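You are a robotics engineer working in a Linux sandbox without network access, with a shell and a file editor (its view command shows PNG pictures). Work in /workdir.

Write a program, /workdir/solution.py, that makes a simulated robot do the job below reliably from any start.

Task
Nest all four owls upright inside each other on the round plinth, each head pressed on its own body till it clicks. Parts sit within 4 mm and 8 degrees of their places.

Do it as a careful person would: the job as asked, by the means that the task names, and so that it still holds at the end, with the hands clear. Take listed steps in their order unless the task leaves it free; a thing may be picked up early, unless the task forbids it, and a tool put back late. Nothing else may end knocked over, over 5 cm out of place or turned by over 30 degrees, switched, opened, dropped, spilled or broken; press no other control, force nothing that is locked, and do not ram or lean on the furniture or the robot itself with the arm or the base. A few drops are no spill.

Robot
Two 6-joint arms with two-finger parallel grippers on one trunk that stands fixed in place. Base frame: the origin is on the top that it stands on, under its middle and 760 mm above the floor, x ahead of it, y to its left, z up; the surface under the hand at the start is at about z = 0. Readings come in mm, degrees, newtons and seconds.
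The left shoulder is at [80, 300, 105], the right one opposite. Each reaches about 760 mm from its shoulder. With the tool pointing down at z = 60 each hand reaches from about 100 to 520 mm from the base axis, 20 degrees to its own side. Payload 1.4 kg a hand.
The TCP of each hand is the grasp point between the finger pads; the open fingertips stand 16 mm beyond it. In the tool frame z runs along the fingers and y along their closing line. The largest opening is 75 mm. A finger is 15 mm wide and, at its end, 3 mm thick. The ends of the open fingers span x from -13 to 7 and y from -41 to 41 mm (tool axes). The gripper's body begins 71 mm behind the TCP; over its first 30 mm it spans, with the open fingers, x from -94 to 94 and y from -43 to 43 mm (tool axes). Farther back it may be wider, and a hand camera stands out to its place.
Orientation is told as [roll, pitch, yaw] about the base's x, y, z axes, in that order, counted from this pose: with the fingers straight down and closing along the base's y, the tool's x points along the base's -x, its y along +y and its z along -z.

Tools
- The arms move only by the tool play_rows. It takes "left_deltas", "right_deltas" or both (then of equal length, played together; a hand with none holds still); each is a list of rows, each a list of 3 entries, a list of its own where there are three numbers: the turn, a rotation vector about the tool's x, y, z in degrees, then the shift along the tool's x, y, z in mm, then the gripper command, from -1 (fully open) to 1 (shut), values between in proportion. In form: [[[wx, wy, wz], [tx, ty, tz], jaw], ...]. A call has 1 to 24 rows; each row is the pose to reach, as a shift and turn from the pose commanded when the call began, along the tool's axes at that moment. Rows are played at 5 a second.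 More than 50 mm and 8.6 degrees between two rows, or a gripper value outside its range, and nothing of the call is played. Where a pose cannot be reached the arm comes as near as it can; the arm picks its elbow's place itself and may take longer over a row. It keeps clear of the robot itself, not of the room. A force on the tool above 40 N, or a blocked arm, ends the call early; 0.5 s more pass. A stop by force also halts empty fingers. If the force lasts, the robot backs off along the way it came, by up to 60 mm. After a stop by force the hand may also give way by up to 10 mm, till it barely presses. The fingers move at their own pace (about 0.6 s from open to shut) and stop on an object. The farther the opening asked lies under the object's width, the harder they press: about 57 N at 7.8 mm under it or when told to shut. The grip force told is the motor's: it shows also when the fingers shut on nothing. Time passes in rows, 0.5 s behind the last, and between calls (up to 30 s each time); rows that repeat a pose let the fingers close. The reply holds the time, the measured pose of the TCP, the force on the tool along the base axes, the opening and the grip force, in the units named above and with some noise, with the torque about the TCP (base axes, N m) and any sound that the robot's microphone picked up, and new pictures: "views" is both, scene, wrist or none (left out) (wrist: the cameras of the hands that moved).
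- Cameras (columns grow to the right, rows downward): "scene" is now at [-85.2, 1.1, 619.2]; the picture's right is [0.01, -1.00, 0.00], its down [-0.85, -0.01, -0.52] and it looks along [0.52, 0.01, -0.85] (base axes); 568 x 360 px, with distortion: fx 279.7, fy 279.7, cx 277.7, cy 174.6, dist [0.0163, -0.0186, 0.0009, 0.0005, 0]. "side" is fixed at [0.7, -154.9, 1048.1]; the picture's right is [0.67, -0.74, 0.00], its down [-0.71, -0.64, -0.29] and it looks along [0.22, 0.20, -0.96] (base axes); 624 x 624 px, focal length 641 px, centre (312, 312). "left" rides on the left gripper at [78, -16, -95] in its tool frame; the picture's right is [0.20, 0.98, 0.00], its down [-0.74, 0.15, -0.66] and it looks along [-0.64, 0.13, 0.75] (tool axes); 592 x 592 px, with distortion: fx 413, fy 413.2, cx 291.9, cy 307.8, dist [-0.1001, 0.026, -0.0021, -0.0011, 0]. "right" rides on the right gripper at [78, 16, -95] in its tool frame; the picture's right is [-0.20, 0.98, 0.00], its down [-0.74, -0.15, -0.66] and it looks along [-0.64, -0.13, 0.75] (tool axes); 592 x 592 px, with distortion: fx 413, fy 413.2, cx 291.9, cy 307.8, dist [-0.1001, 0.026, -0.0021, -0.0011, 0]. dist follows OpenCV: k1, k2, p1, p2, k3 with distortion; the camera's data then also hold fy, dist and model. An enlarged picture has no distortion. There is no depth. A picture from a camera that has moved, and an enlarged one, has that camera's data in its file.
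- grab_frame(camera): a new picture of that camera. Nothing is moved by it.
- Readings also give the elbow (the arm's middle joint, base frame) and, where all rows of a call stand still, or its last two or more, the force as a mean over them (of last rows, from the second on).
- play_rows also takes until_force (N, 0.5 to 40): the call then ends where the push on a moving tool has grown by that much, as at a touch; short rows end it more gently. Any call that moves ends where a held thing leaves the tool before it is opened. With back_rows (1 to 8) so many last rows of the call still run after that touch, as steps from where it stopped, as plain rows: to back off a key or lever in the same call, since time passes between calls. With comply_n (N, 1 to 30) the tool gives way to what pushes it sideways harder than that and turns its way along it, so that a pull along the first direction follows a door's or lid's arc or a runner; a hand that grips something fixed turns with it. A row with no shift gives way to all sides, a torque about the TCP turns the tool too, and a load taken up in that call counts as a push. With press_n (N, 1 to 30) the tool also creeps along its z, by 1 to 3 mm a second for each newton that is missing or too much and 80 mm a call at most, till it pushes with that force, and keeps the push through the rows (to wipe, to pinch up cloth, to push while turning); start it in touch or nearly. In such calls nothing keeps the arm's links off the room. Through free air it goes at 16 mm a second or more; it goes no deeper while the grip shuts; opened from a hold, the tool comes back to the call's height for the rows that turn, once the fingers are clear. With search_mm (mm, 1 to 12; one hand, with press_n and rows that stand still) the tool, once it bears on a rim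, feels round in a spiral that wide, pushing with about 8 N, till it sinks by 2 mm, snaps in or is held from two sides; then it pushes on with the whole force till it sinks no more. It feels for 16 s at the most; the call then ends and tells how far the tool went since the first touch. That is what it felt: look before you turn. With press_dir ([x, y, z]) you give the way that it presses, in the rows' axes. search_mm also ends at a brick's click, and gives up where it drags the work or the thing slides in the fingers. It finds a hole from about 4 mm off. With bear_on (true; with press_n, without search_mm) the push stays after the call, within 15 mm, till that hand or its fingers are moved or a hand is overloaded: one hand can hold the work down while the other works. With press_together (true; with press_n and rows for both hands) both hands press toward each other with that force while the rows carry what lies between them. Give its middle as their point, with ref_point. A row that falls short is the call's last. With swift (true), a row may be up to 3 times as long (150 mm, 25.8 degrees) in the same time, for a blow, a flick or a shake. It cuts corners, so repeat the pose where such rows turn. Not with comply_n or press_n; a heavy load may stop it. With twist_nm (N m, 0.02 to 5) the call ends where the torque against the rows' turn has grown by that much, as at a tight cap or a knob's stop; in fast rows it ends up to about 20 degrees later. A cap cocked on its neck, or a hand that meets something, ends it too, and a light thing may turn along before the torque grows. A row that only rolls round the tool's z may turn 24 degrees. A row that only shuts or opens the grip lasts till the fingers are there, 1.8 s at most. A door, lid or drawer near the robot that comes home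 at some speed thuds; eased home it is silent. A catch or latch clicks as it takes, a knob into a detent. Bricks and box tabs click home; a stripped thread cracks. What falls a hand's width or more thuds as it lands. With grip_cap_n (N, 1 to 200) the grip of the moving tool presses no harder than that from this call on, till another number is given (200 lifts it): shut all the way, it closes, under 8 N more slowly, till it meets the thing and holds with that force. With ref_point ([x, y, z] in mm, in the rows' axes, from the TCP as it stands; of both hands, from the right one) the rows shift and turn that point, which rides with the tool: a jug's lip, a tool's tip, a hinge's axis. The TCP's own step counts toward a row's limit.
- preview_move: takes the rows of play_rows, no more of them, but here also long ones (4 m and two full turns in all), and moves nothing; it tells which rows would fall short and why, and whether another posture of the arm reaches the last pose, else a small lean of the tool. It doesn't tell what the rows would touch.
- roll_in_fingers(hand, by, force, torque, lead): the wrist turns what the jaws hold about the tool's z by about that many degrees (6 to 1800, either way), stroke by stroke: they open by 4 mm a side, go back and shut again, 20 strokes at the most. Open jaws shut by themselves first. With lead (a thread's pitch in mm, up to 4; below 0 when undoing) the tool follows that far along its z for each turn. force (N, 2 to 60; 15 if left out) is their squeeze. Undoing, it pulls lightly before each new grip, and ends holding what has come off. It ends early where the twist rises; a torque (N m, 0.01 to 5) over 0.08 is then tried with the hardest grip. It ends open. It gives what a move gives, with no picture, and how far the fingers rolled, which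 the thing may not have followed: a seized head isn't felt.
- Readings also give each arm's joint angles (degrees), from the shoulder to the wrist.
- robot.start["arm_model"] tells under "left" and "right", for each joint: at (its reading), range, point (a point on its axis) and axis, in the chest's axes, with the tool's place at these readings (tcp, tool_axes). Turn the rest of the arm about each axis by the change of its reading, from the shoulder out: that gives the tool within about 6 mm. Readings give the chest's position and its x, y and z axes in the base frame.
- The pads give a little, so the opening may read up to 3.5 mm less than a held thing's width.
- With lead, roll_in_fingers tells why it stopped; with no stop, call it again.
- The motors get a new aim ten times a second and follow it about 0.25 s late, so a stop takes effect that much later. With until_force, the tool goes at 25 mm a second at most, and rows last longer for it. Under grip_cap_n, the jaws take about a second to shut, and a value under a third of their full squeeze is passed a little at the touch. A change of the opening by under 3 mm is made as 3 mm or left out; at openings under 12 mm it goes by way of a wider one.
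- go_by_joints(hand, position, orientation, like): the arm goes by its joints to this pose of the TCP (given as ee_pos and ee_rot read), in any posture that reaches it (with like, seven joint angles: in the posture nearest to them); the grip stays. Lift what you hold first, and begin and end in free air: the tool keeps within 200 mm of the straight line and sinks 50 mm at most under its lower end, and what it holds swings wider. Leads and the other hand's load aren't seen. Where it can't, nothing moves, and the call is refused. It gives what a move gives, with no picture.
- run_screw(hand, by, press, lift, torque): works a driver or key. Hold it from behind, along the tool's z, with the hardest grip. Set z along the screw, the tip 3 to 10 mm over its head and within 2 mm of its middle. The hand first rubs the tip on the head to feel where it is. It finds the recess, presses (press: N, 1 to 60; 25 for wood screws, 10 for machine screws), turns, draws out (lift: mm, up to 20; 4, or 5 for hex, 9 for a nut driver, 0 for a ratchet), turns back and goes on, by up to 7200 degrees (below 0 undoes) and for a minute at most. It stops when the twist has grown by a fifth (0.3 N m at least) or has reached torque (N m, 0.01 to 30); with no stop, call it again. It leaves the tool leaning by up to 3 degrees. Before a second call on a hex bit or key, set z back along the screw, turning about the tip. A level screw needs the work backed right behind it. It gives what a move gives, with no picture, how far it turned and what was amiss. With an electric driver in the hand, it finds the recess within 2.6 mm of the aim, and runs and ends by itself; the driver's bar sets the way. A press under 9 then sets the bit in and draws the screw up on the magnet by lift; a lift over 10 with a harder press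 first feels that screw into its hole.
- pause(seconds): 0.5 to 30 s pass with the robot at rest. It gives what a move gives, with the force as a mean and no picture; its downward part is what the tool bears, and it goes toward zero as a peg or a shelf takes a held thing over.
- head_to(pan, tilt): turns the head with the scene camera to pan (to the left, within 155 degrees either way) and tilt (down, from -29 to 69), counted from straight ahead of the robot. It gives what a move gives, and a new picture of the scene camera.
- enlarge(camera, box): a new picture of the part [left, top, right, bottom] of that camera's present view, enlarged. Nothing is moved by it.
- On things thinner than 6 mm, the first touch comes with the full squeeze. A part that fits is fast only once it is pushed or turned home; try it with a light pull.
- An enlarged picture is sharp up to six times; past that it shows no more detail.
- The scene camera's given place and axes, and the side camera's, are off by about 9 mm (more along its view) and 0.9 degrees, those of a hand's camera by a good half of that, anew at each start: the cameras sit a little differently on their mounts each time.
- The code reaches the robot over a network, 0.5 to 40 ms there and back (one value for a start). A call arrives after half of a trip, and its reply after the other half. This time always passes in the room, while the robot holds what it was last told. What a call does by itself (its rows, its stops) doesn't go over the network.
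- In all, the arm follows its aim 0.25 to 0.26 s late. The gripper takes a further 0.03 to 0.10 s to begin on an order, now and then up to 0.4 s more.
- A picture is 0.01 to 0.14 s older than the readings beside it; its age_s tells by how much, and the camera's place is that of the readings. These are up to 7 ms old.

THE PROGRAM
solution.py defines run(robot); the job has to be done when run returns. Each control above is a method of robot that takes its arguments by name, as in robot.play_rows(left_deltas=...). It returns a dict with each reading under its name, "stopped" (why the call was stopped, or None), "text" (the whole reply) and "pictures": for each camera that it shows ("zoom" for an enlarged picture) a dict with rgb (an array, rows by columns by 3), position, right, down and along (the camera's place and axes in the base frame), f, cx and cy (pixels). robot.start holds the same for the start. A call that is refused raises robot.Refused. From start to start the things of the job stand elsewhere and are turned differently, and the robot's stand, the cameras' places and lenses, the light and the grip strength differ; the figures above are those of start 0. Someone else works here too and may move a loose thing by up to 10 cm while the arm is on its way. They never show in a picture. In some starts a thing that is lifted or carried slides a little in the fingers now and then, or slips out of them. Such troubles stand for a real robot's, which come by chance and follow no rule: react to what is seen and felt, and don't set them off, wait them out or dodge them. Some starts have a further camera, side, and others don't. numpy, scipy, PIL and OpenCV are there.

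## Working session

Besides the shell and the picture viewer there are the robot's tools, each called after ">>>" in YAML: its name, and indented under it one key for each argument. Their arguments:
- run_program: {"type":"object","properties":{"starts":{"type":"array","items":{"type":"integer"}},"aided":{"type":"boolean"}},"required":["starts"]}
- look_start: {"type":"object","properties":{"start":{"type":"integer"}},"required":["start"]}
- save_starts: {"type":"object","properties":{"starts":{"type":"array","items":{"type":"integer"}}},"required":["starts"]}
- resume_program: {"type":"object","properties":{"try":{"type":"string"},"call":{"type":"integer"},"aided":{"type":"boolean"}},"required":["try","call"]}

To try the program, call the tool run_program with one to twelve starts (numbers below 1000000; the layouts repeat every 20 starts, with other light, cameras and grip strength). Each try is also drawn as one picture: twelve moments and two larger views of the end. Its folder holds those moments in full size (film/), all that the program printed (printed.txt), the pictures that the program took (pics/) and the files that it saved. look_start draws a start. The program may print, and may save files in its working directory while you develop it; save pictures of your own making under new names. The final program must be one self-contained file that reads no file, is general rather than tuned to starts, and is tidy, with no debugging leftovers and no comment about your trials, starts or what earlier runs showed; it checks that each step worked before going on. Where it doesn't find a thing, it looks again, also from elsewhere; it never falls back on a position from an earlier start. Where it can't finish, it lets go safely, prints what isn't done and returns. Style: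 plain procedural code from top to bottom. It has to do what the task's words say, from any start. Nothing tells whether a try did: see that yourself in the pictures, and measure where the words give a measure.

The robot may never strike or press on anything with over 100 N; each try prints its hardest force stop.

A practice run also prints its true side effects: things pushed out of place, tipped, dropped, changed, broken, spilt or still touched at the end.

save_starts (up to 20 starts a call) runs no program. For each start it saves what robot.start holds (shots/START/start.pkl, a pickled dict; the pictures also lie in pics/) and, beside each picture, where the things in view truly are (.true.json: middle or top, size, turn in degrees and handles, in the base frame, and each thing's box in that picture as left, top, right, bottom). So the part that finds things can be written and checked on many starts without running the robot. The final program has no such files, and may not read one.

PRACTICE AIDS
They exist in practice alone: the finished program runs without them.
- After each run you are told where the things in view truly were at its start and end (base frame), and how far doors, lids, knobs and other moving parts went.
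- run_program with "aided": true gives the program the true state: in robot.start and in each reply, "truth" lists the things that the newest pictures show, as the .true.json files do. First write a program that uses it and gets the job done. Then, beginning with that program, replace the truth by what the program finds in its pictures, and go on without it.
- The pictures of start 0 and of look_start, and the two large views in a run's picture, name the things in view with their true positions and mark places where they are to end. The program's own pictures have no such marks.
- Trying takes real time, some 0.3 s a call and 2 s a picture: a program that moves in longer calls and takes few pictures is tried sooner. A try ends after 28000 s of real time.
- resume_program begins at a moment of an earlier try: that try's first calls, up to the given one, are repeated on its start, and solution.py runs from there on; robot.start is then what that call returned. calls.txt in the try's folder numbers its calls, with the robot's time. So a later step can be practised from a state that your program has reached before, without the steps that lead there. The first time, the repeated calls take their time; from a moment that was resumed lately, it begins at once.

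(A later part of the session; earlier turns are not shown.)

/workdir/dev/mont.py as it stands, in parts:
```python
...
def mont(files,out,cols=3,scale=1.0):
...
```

```bash
cd /workdir; head -16 runs/004_start5/printed.txt | cut -c1-230; python3 - <<E
import pickle
L=pickle.load(open('runs/004_start5/log.pkl','rb'))
for tag,r in L:
    if tag=='move':
        ex=[l for l in r['text'].split('\n') if not l.startswith(('left_','right_','chest','head','clock')) and 'allow' not in l]
        if ex: print(r['clock'],ex)
print(L[-1][1]['left_ee_pos'],L[-1][1]['left_ee_rot'],[t for t in L[-1][1]['truth'] if 'water' in t['name']])
E
```

```text
 right t 5.4 pos [ 300.6 -420.6  149.1] err [ 0.6 -0.6 -0.9] [-0.1  0.3 -0.2] F [0.8, 0.8, 0.0] open 0.0 36.8 q [-26.5, -4.4, 0.0, 102.6, 67.2, 88.6, -6.2] None
 right t 7.0 pos [ 300.5 -420.5  150.1] err [ 0.5 -0.5  0.1] [-0.2  0.1 -0.2] F [1.2, -0.3, 0.8] open 19.1 0.0 q [-26.5, -4.7, 0.0, 102.7, 67.1, 88.6, -6.1] None
 right t 8.6 pos [ 300.6 -420.3  150.1] err [ 0.6 -0.3  0.1] [-0.3  0.1 -0.2] F [0.7, -0.7, 0.0] open 37.1 0.1 q [-26.4, -4.6, 0.0, 102.6, 67.1, 88.6, -6.1] None
 right t 10.6 pos [ 300.5 -420.5  150.1] err [ 0.5 -0.5  0.1] [-0.3  0.1 -0.2] F [0.6, -0.6, -0.7] open 74.9 0.0 q [-26.4, -4.6, 0.0, 102.6, 67.1, 88.6, -6.1] None
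large owl body right t 12.2 pos [ 284.9 -303.7  110.9] err [-1.1 -1.9  1.1] [ 0.1 -0.3  0.2] F [-0.2, -0.2, 0.2] open 74.9 0.1 q [-1.6, 8.2, 0.0, 101.4, 80.0, 89.6, 1.7] None
large owl body right t 13.8 pos [ 225.3 -292.1  107.6] err [2.5 2.1 2.6] [ 0.1 -0.4  0.3] F [0.2, -0.7, 1.3] open 74.9 0.0 q [3.9, -39.3, 0.0, 135.2, 58.9, 92.9, 6.4] None
medium owl body right t 15.6 pos [ 193.4 -227.8  104.1] err [-0.  -3.6 -1.7] [-0.4 -0.2 -0.4] F [-2.7, -1.0, -1.5] open 74.9 0.1 q [27.6, -7.3, 0.0, 118.7, 78.6, 89.9, 2.7] None
medium owl body right t 17.0 pos [ 154.  -239.1  106.6] err [19.7  8.7  1.6] [-3.9  9.1  0.5] F [1.2, -0.9, -0.5] open 74.9 0.0 q [32.4, -41.7, 0.0, 134.4, 72.2, 91.4, 6.5] None
small owl body right t 18.8 pos [ 323.3 -206.7   76. ] err [ 12.6   7.5 -29. ] [-4.6  9.5  0.5] F [-4.3, -0.9, -0.9] open 74.9 0.0 q [19.4, 31.0, 0.0, 83.1, 86.3, 90.7, 2.9] None
small owl body right t 20.6 pos [ 265.5 -221.8   85.9] err [ 16.8   6.6 -19.1] [-4.2  9.5  0.1] F [0.9, 0.8, 1.1] open 74.9 0.0 q [21.9, -15.0, 0.0, 125.7, 54.8, 92.7, 4.8] None
baby owl right t 22.4 pos [ 224.3 -290.7  100.4] err [18.3  6.9 -7.4] [-4.2  9.3  0.1] F [-0.8, 1.0, -0.1] open 74.9 0.0 q [3.5, 4.3, 0.0, 112.3, 82.9, 92.3, 7.8] None
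baby owl right t 24.0 pos [ 164.1 -281.3  109.6] err [21.2  8.4  4.6] [-3.9  8.7  0.6] F [0.8, -0.1, 1.1] open 74.9 0.1 q [18.0, -42.9, 0.0, 134.2, 74.6, 99.8, 18.8] None
owl plinth right t 26.4 pos [272.3 -68.6  71.4] err [ 10.5  -4.3 -33.6] [-4.1  7.5 -2.3] F [-1.9, -1.9, -0.2] open 74.9 0.1 q [46.0, 37.2, 0.0, 73.2, 87.6, 87.2, 0.3] None
owl plinth right t 28.0 pos [ 226.6 -108.1   81.4] err [ 10.8   0.2 -23.6] [-3.6  8.3 -1.4] F [1.6, -0.8, 1.0] open 74.9 0.0 q [46.7, -9.1, 0.0, 122.4, 50.0, 86.9, 2.0] None
 left t 32.6 pos [280.1 400.1 170.2] err [0.1 0.1 0.2] [0.2 0.2 0.1] F [-0.3, -0.2, -0.1] open 0.0 43.6 q [-24.2, -9.7, 0.0, 102.4, 72.5, 89.2, -4.1] None
 left t 34.2 pos [280.2 400.  170.2] err [0.2 0.  0.2] [ 0.2  0.2 -0. ] F [-0.4, 0.5, -0.3] open 19.1 0.2 q [-24.2, -9.7, 0.0, 102.4, 72.5, 89.2, -4.1] None
17.0 ["right hand out of reach, approached as far as the arm can: row 4 (row 4: the arm would meet the robot's body; short by 6.0 mm and 3.0 degrees)"]
26.4 ['right hand out of reach, approached as far as the arm can: row 9 (row 9: joint 4 at its end (1 is at the shoulder); short by 11.0 mm and 2.0 degrees)']
40.8 ["left hand out of reach, approached as far as the arm can: row 5 (row 5: the arm would meet the robot's body; short by 15.0 mm and 8.0 degrees)"]
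47.6 ["left hand out of reach, approached as far as the arm can: row 5 (row 5: the arm would meet the robot's body; short by 8.0 mm and 4.0 degrees)"]
50.0 ['left hand out of reach, approached as far as the arm can: row 9 (row 9: joint 4 at its end (1 is at the shoulder); short by 17.0 mm and 2.0 degrees)']
[282.1, 446.0, 122.7] [1.4, -8.3, 20.9] [{'name': 'water jug', 'centre': [288.0, 585.0, 108.0], 'size': [175.0, 119.0, 210.0], 'yaw': 110.0, 'tilt': 8, 'foot_top_z': [-10.0, 226.0], 'handles': [[259.0, 664.0, 125.0]]}]
```

View /workdir/runs/004_start5/film.png

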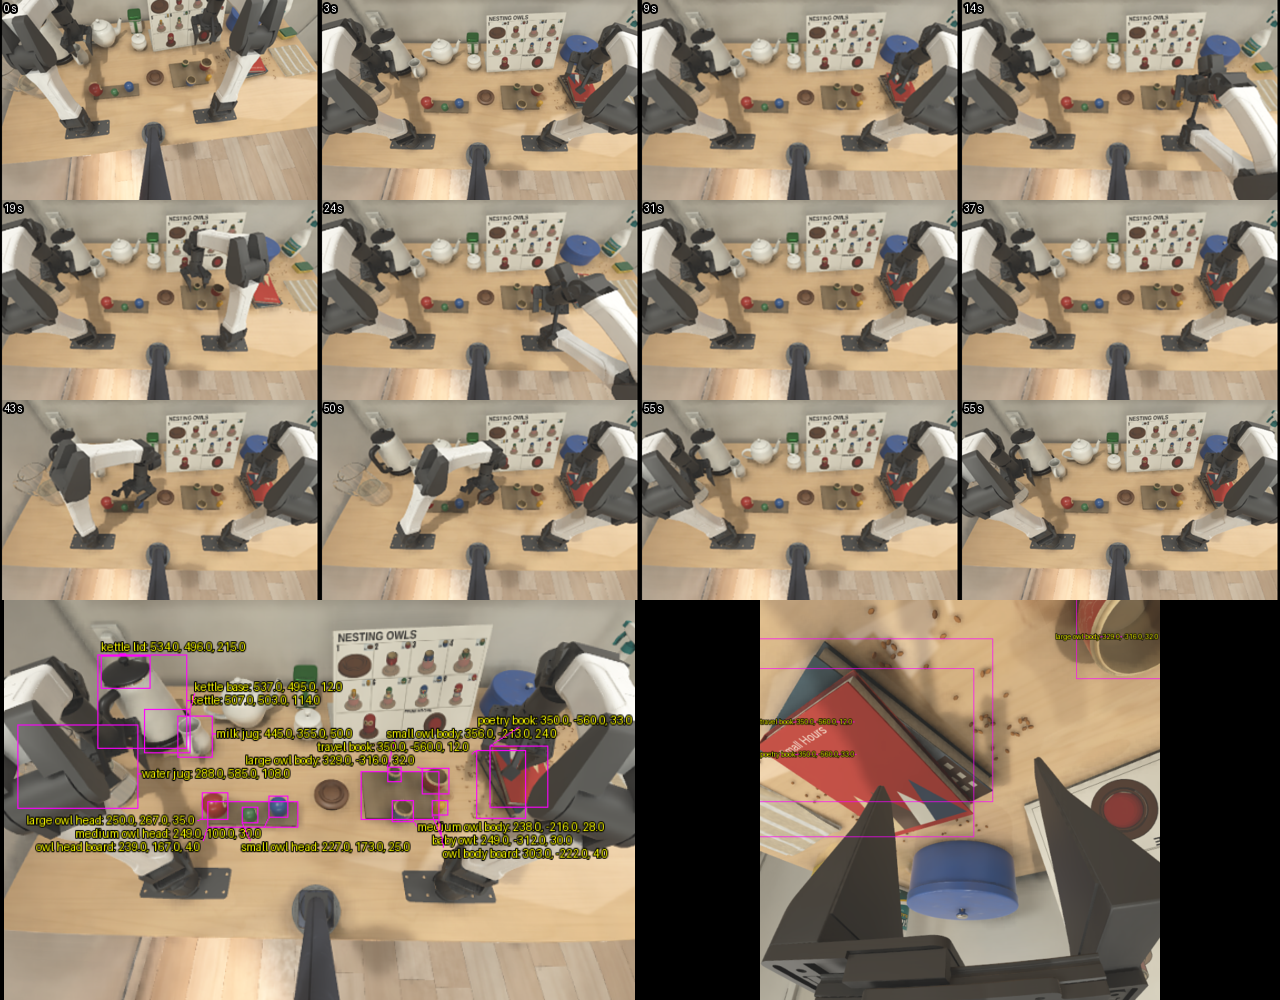

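```bash
cd /workdir; cat > dev/ld.py <<'E'
import pickle,numpy as np
def pics(run):
    L=pickle.load(open(f'/workdir/runs/{run}/log.pkl','rb'))
    out=[]
    for tag,r in L:
        for k,p in r.get('pictures',{}).items():
            out.append((tag,k,p,r.get('state',r)))
    return out
E
cd dev; python3 - <<E
from ld import *; from mont import mont
P=pics('004_start5')
print([(i,t,k) for i,(t,k,p,s) in enumerate(P)])
Z=[p['rgb'] for t,k,p,s in P if k=='zoom' and p['rgb'].shape[0]>400 and t!='fingers']
mont(Z,'/tmp/a.png',5,0.62)
E
```

```text
[(0, 'start', 'scene'), (1, 'start', 'right'), (2, 'start', 'left'), (3, 'start', 'side'), (4, '', 'scene'), (5, 'large owl body', 'zoom'), (6, 'medium owl body', 'zoom'), (7, 'small owl body', 'zoom'), (8, 'baby owl', 'zoom'), (9, 'large owl head', 'zoom'), (10, 'medium owl head', 'zoom'), (11, 'small owl head', 'zoom'), (12, 'owl plinth', 'zoom'), (13, 'fingers', 'right'), (14, 'fingers', 'right'), (15, 'fingers', 'right'), (16, 'fingers', 'right'), (17, 'fingers', 'zoom'), (18, 'large owl body', 'right'), (19, 'large owl body', 'zoom'), (20, 'large owl body', 'right'), (21, 'large owl body', 'zoom'), (22, 'medium owl body', 'right'), (23, 'medium owl body', 'zoom'), (24, 'medium owl body', 'right'), (25, 'medium owl body', 'zoom'), (26, 'small owl body', 'right'), (27, 'small owl body', 'zoom'), (28, 'small owl body', 'right'), (29, 'small owl body', 'zoom'), (30, 'baby owl', 'right'), (31, 'baby owl', 'zoom'), (32, 'baby owl', 'right'), (33, 'baby owl', 'zoom'), (34, 'owl plinth', 'right'), (35, 'owl plinth', 'zoom'), (36, 'owl plinth', 'right'), (37, 'owl plinth', 'zoom'), (38, 'fingers', 'left'), (39, 'fingers', 'left'), (40, 'fingers', 'left'), (41, 'fingers', 'left'), (42, 'fingers', 'zoom'), (43, 'large owl head', 'left'),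 (44, 'large owl head', 'zoom'), (45, 'large owl head', 'left'), (46, 'large owl head', 'zoom'), (47, 'medium owl head', 'left'), (48, 'medium owl head', 'zoom'), (49, 'medium owl head', 'left'), (50, 'medium owl head', 'zoom'), (51, 'small owl head', 'left'), (52, 'small owl head', 'zoom'), (53, 'small owl head', 'left'), (54, 'small owl head', 'zoom'), (55, 'owl plinth', 'left'), (56, 'owl plinth', 'zoom'), (57, 'owl plinth', 'left'), (58, 'owl plinth', 'zoom')]
```

View /tmp/a.png

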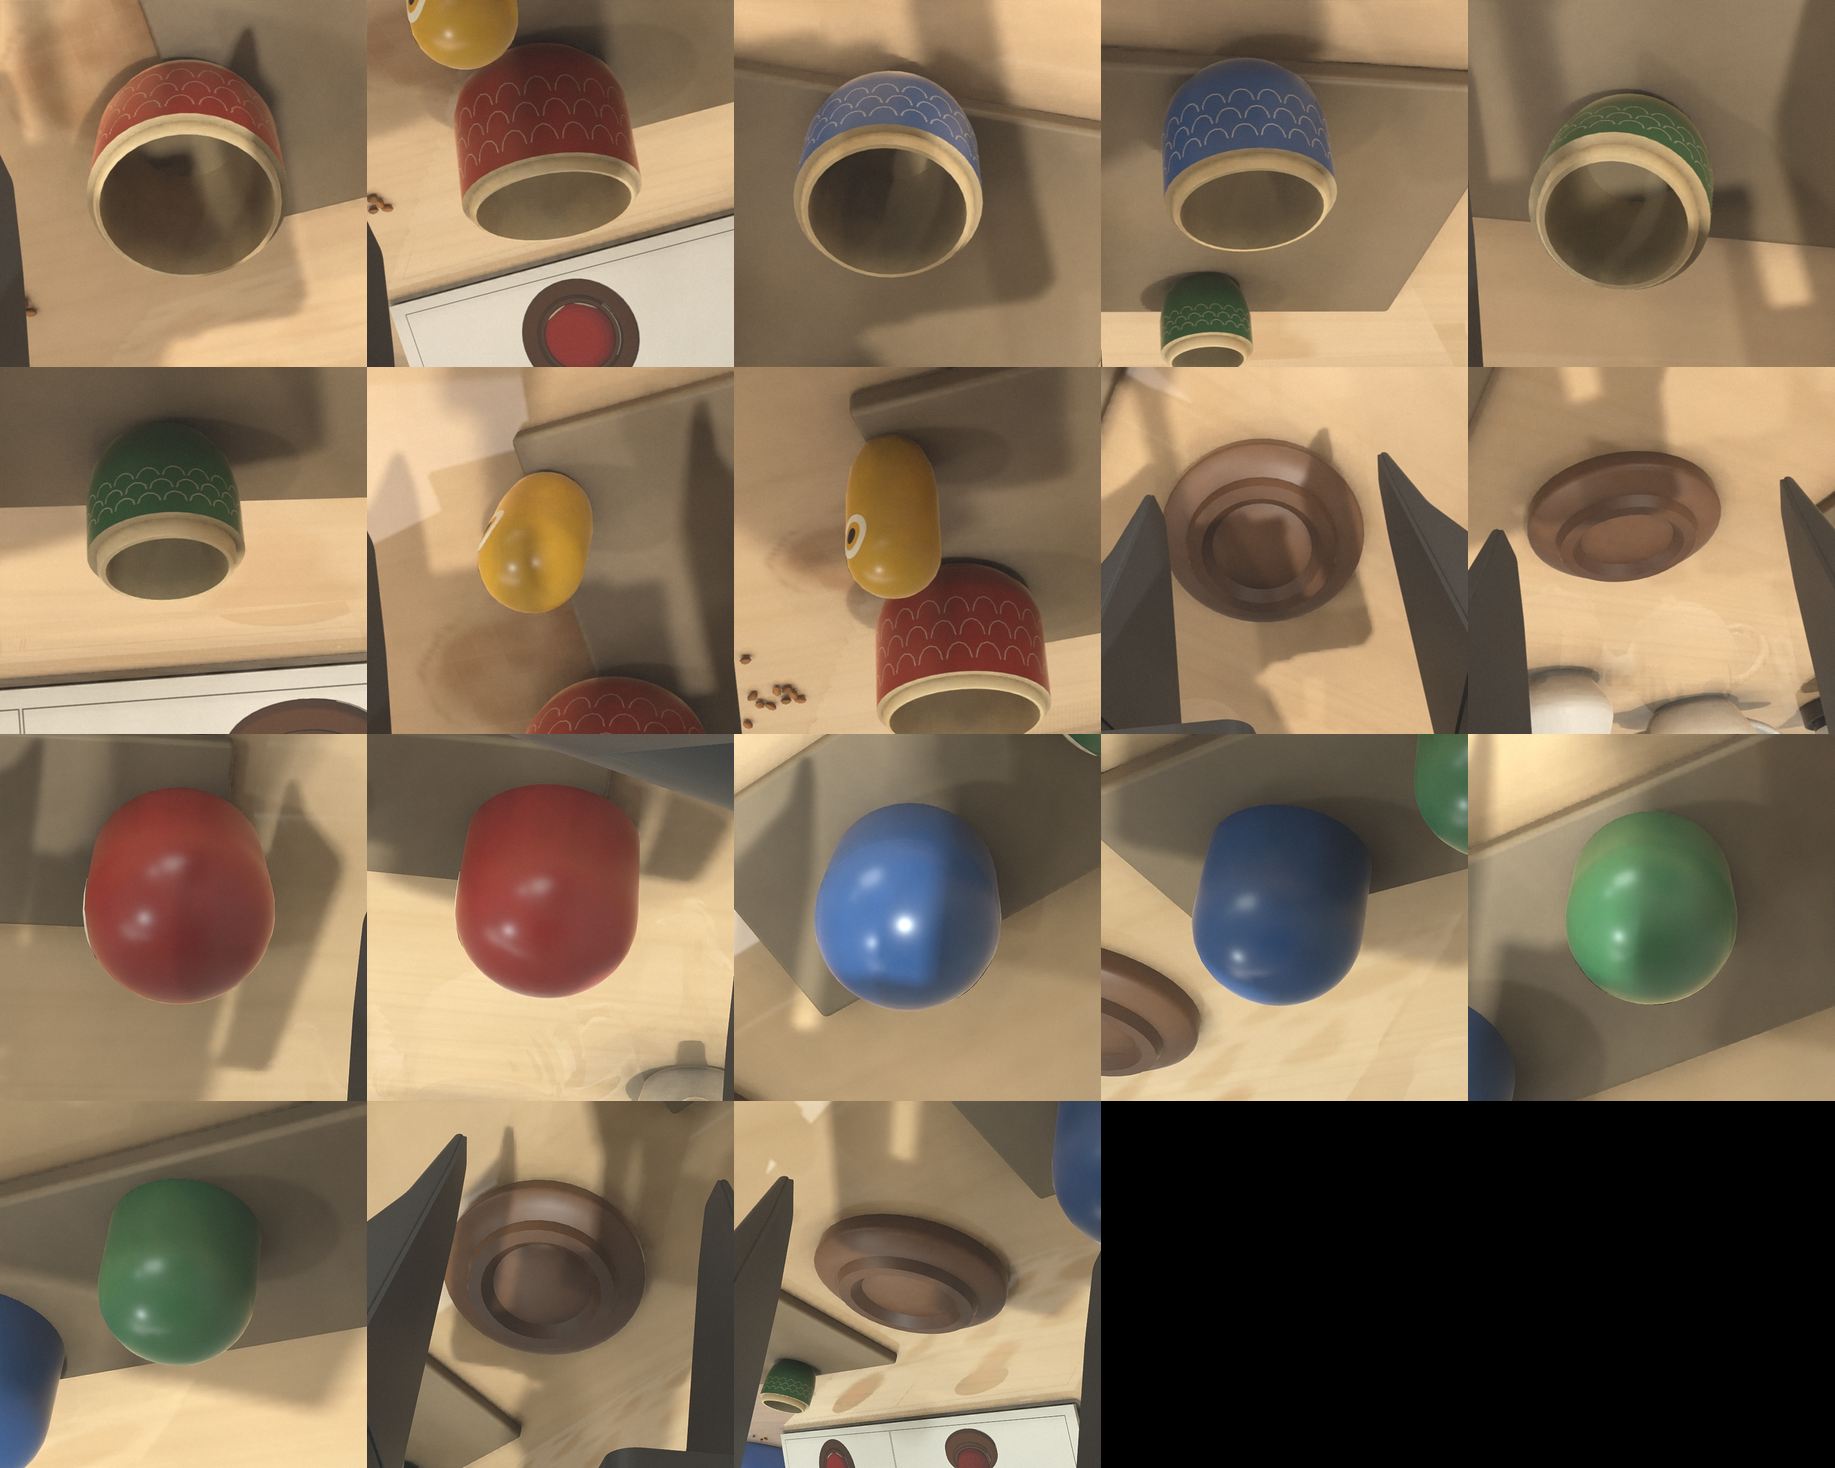

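```bash
cd /workdir/dev; python3 - <<E
from ld import *; from mont import mont
P=pics('004_start5')
mont([P[i][2]['rgb'][::-1,::-1][100:540,60:540] for i in (21,25,29,33,50,37)],'/tmp/a.png',3,1.3)
mont([P[i][2]['rgb'] for i in (13,14,16,38,40,41)],'/tmp/b.png',3,0.9)
E
```

```text
(no output)
```

View /tmp/a.png

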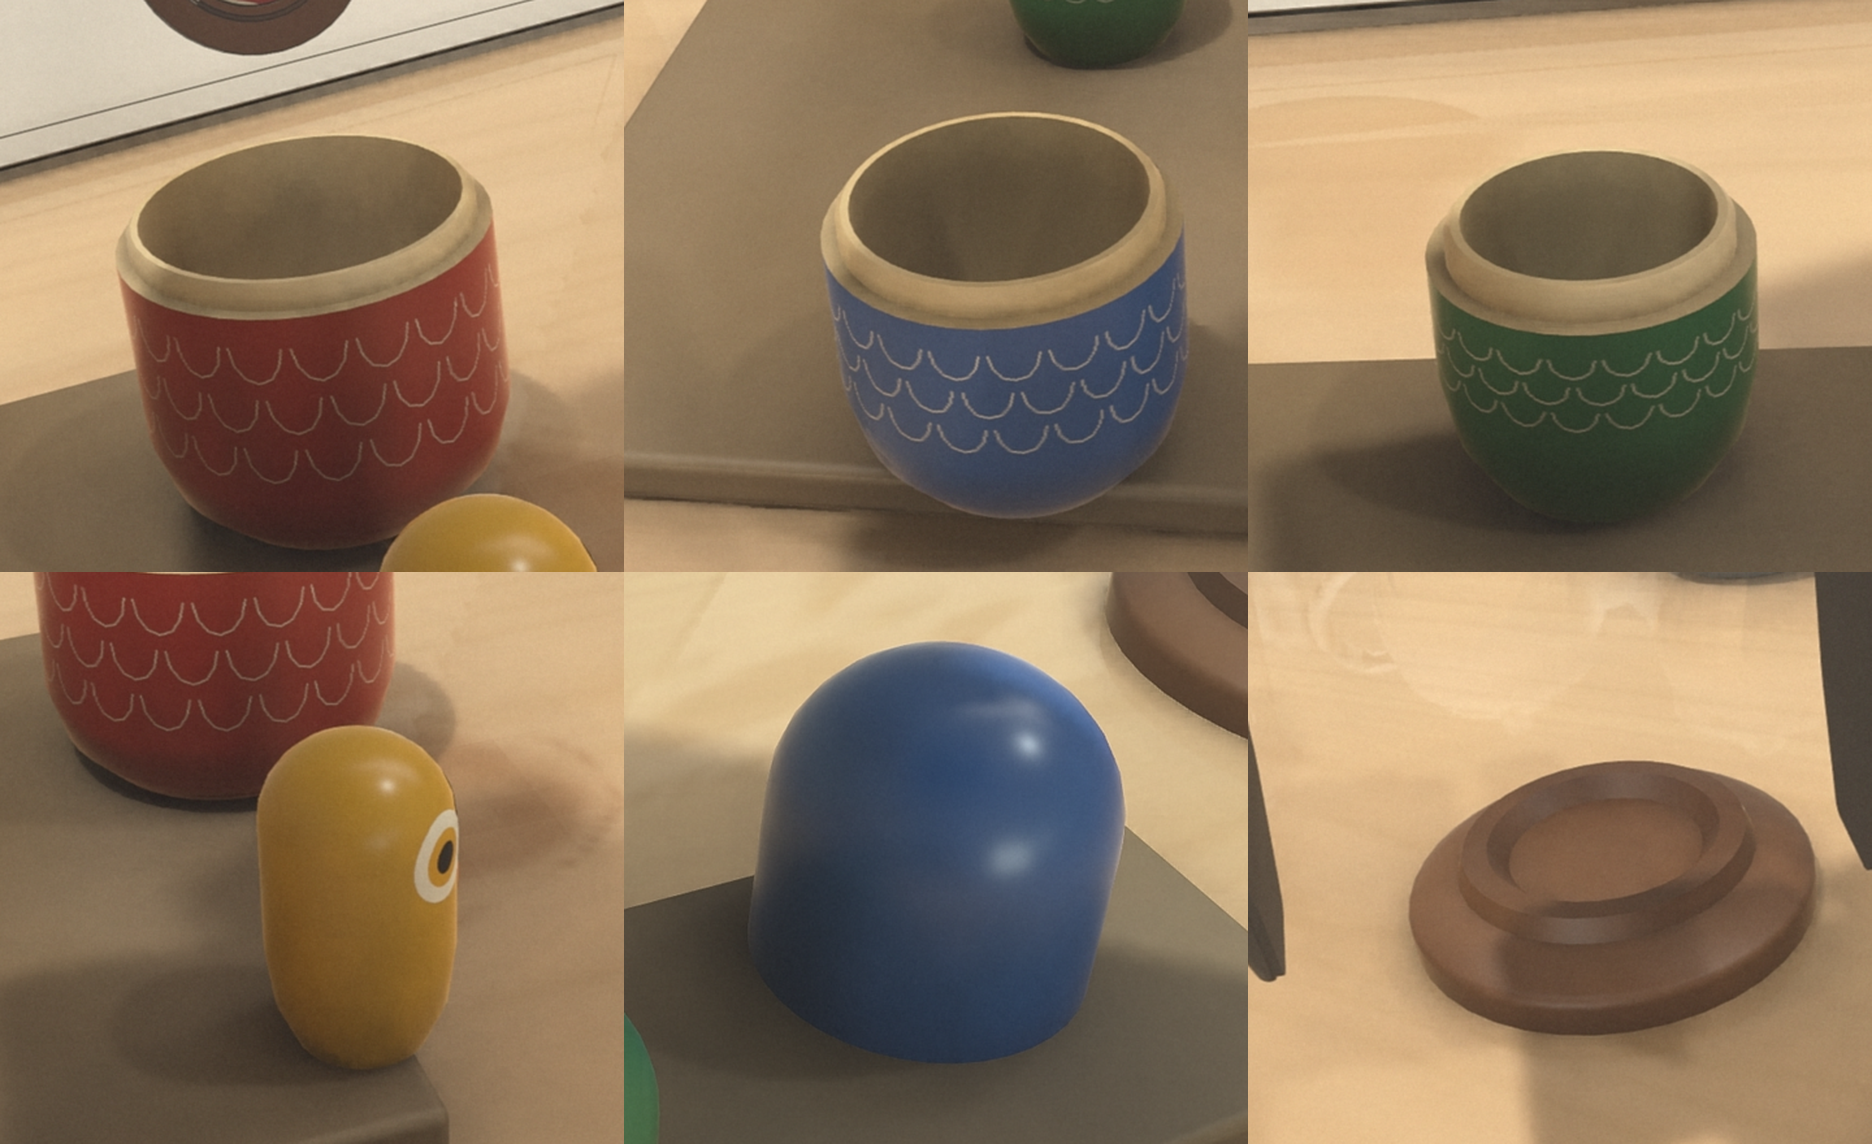

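View /tmp/b.png

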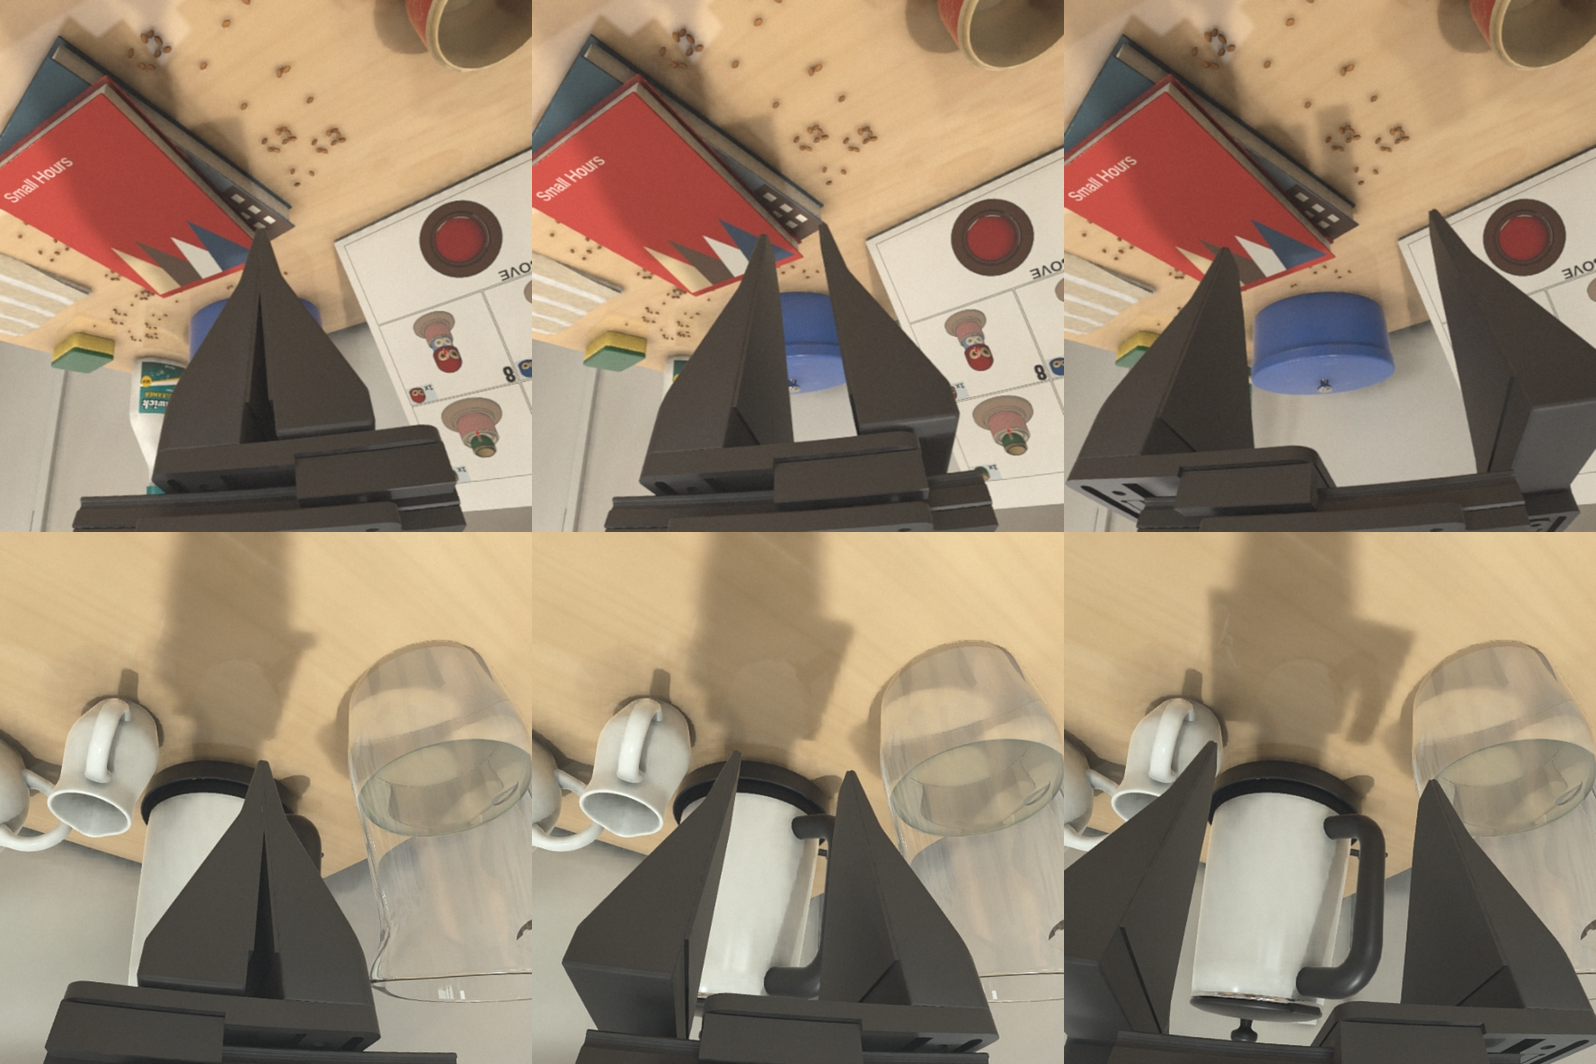

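```bash
cd /workdir/dev; cat > colstat.py <<'E'
import pickle,json,numpy as np,cv2
out={}
for s in range(20):
    d=pickle.load(open(f'../shots/{s}/start.pkl','rb'))
    for cam in ('scene','side'):
        im=cv2.GaussianBlur(d['pictures'][cam]['rgb'].astype(np.float32),(0,0),0.7)+6
        L=np.log(im); a=L[...,0]-L[...,1]; b=L[...,1]-L[...,2]
        T={t['name']:t for t in json.load(open(f'../shots/{s}/pics/000_{cam}.true.json'))['things']}
        m=(a>0.05)&(a<0.4)&(b>0.15)&(b<0.7)
        line=f'{s:2d} {cam:5s} table {np.median(a[m]):.2f} {np.median(b[m]):.2f} [{np.percentile(a[m],99):.2f} {np.percentile(b[m],99):.2f}]'
        for n,f in (('large owl head',a),('medium owl head',-a-b),('small owl head',b-a*2),('baby owl',b)):
            if n not in T: continue
            l,t,r,bt=T[n]['box']; l=max(l,0);t=max(t,0)
            ff=f[t:bt,l:r]
            if ff.size<20: continue
            k=ff>np.percentile(ff,70)
            line+=f' | {n[:3]} {np.median(a[t:bt,l:r][k]):5.2f} {np.median(b[t:bt,l:r][k]):5.2f}'
        print(line)
E
python3 colstat.py
```

```text
 0 scene table 0.21 0.28 [0.30 0.32] | lar  0.77  0.16 | med -0.18 -0.28 | sma -0.27  0.37 | bab  0.32  0.85
 0 side  table 0.20 0.25 [0.28 0.29] | lar  0.79  0.13 | med -0.23 -0.34 | sma -0.31  0.34 | bab  0.29  0.86
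 1 scene table 0.17 0.27 [0.24 0.31] | lar  0.79  0.12 | med -0.28 -0.33 | sma -0.33  0.34 | bab  0.27  0.78
 1 side  table 0.18 0.28 [0.27 0.34] | lar  0.80  0.15 | med -0.22 -0.27 | sma -0.32  0.39 | bab  0.28  0.83
 2 scene table 0.18 0.28 [0.28 0.32] | lar  0.84  0.14 | med -0.26 -0.32 | sma -0.33  0.38 | bab  0.27  0.61
 2 side  table 0.15 0.27 [0.24 0.33] | lar  0.85  0.15 | med -0.29 -0.32 | sma -0.36  0.39 | bab  0.26  0.73
 3 scene table 0.17 0.29 [0.24 0.33] | lar  0.81  0.13 | med -0.28 -0.31 | sma -0.35  0.37 | bab  0.26  0.86
 3 side  table 0.17 0.28 [0.25 0.32] | lar  0.83  0.12 | med -0.30 -0.34 | sma -0.37  0.36 | bab  0.27  0.89
 4 scene table 0.19 0.28 [0.27 0.32] | lar  0.84  0.13 | med -0.24 -0.30 | sma -0.29  0.36 | bab  0.27  0.69
 4 side  table 0.20 0.28 [0.29 0.33] | lar  0.87  0.14 | med -0.25 -0.31 | sma -0.33  0.38 | bab  0.30  0.82
 5 scene table 0.14 0.24 [0.22 0.29] | lar  0.70  0.11 | med -0.29 -0.34 | sma -0.35  0.33 | bab  0.25  0.76
 5 side  table 0.15 0.23 [0.22 0.28] | lar  0.69  0.11 | med -0.27 -0.34 | sma -0.32  0.34 | bab  0.26  0.77
 6 scene table 0.16 0.26 [0.27 0.31] | lar  0.81  0.15 | med -0.27 -0.34 | sma -0.36  0.37 | bab  0.24  0.70
 6 side  table 0.07 0.20 [0.17 0.24] | lar  0.70  0.08 | med -0.37 -0.40 | sma -0.47  0.31 | bab  0.17  0.80
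 7 scene table 0.14 0.22 [0.22 0.26] | lar  0.76  0.10 | med -0.27 -0.35 | sma -0.34  0.30 | bab  0.24  0.71
 7 side  table 0.12 0.21 [0.17 0.25] | lar  0.71  0.07 | med -0.30 -0.37 | sma -0.39  0.29 | bab  0.20  0.70Traceback (most recent call last):
  File "/workdir/dev/colstat.py", line 13, in <module>
    l,t,r,bt=T[n]['box']; l=max(l,0);t=max(t,0)
             ~~~~^^^^^^^
KeyError: 'box'
```

```bash
cd /workdir/dev; cat > scat.py <<'E'
import pickle,json,numpy as np,cv2
from ld import *; from mont import mont
def scat(ims):
    W=np.full((600,600,3),255,np.uint8)
    for rgb in ims:
        im=cv2.GaussianBlur(rgb.astype(np.float32),(0,0),0.8)+6
        L=np.log(im); a=L[...,0]-L[...,1]; b=L[...,1]-L[...,2]
        m=(a>0.03)&(a<0.3)&(b>0.15)&(b<0.45)
        a=a-np.median(a[m]);b=b-np.median(b[m])
        x=np.clip(300+a*280,0,599).astype(int);y=np.clip(300-b*280,0,599).astype(int)
        W[y[::2,::2],x[::2,::2]]=rgb[::2,::2]
    for k in np.arange(-1,1.01,0.2):
        W[int(300+k*280),::3]=0;W[::3,int(300+k*280)]=0
    return W
P=pics('004_start5')
A=scat([p['rgb'] for t,k,p,s in P if k=='zoom' and p['rgb'].shape[0]>400 and t!='fingers'])
B=scat([p['rgb'] for t,k,p,s in P if k=='zoom' and p['rgb'].shape[0]<400 and t!='fingers'])
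C=scat([pickle.load(open(f'../shots/{s}/start.pkl','rb'))['pictures'][h]['rgb'] for s in range(20) for h in ('left',)])
mont([A,B,C],'/tmp/a.png',3)
E
python3 scat.py
```

```text
(no output)
```

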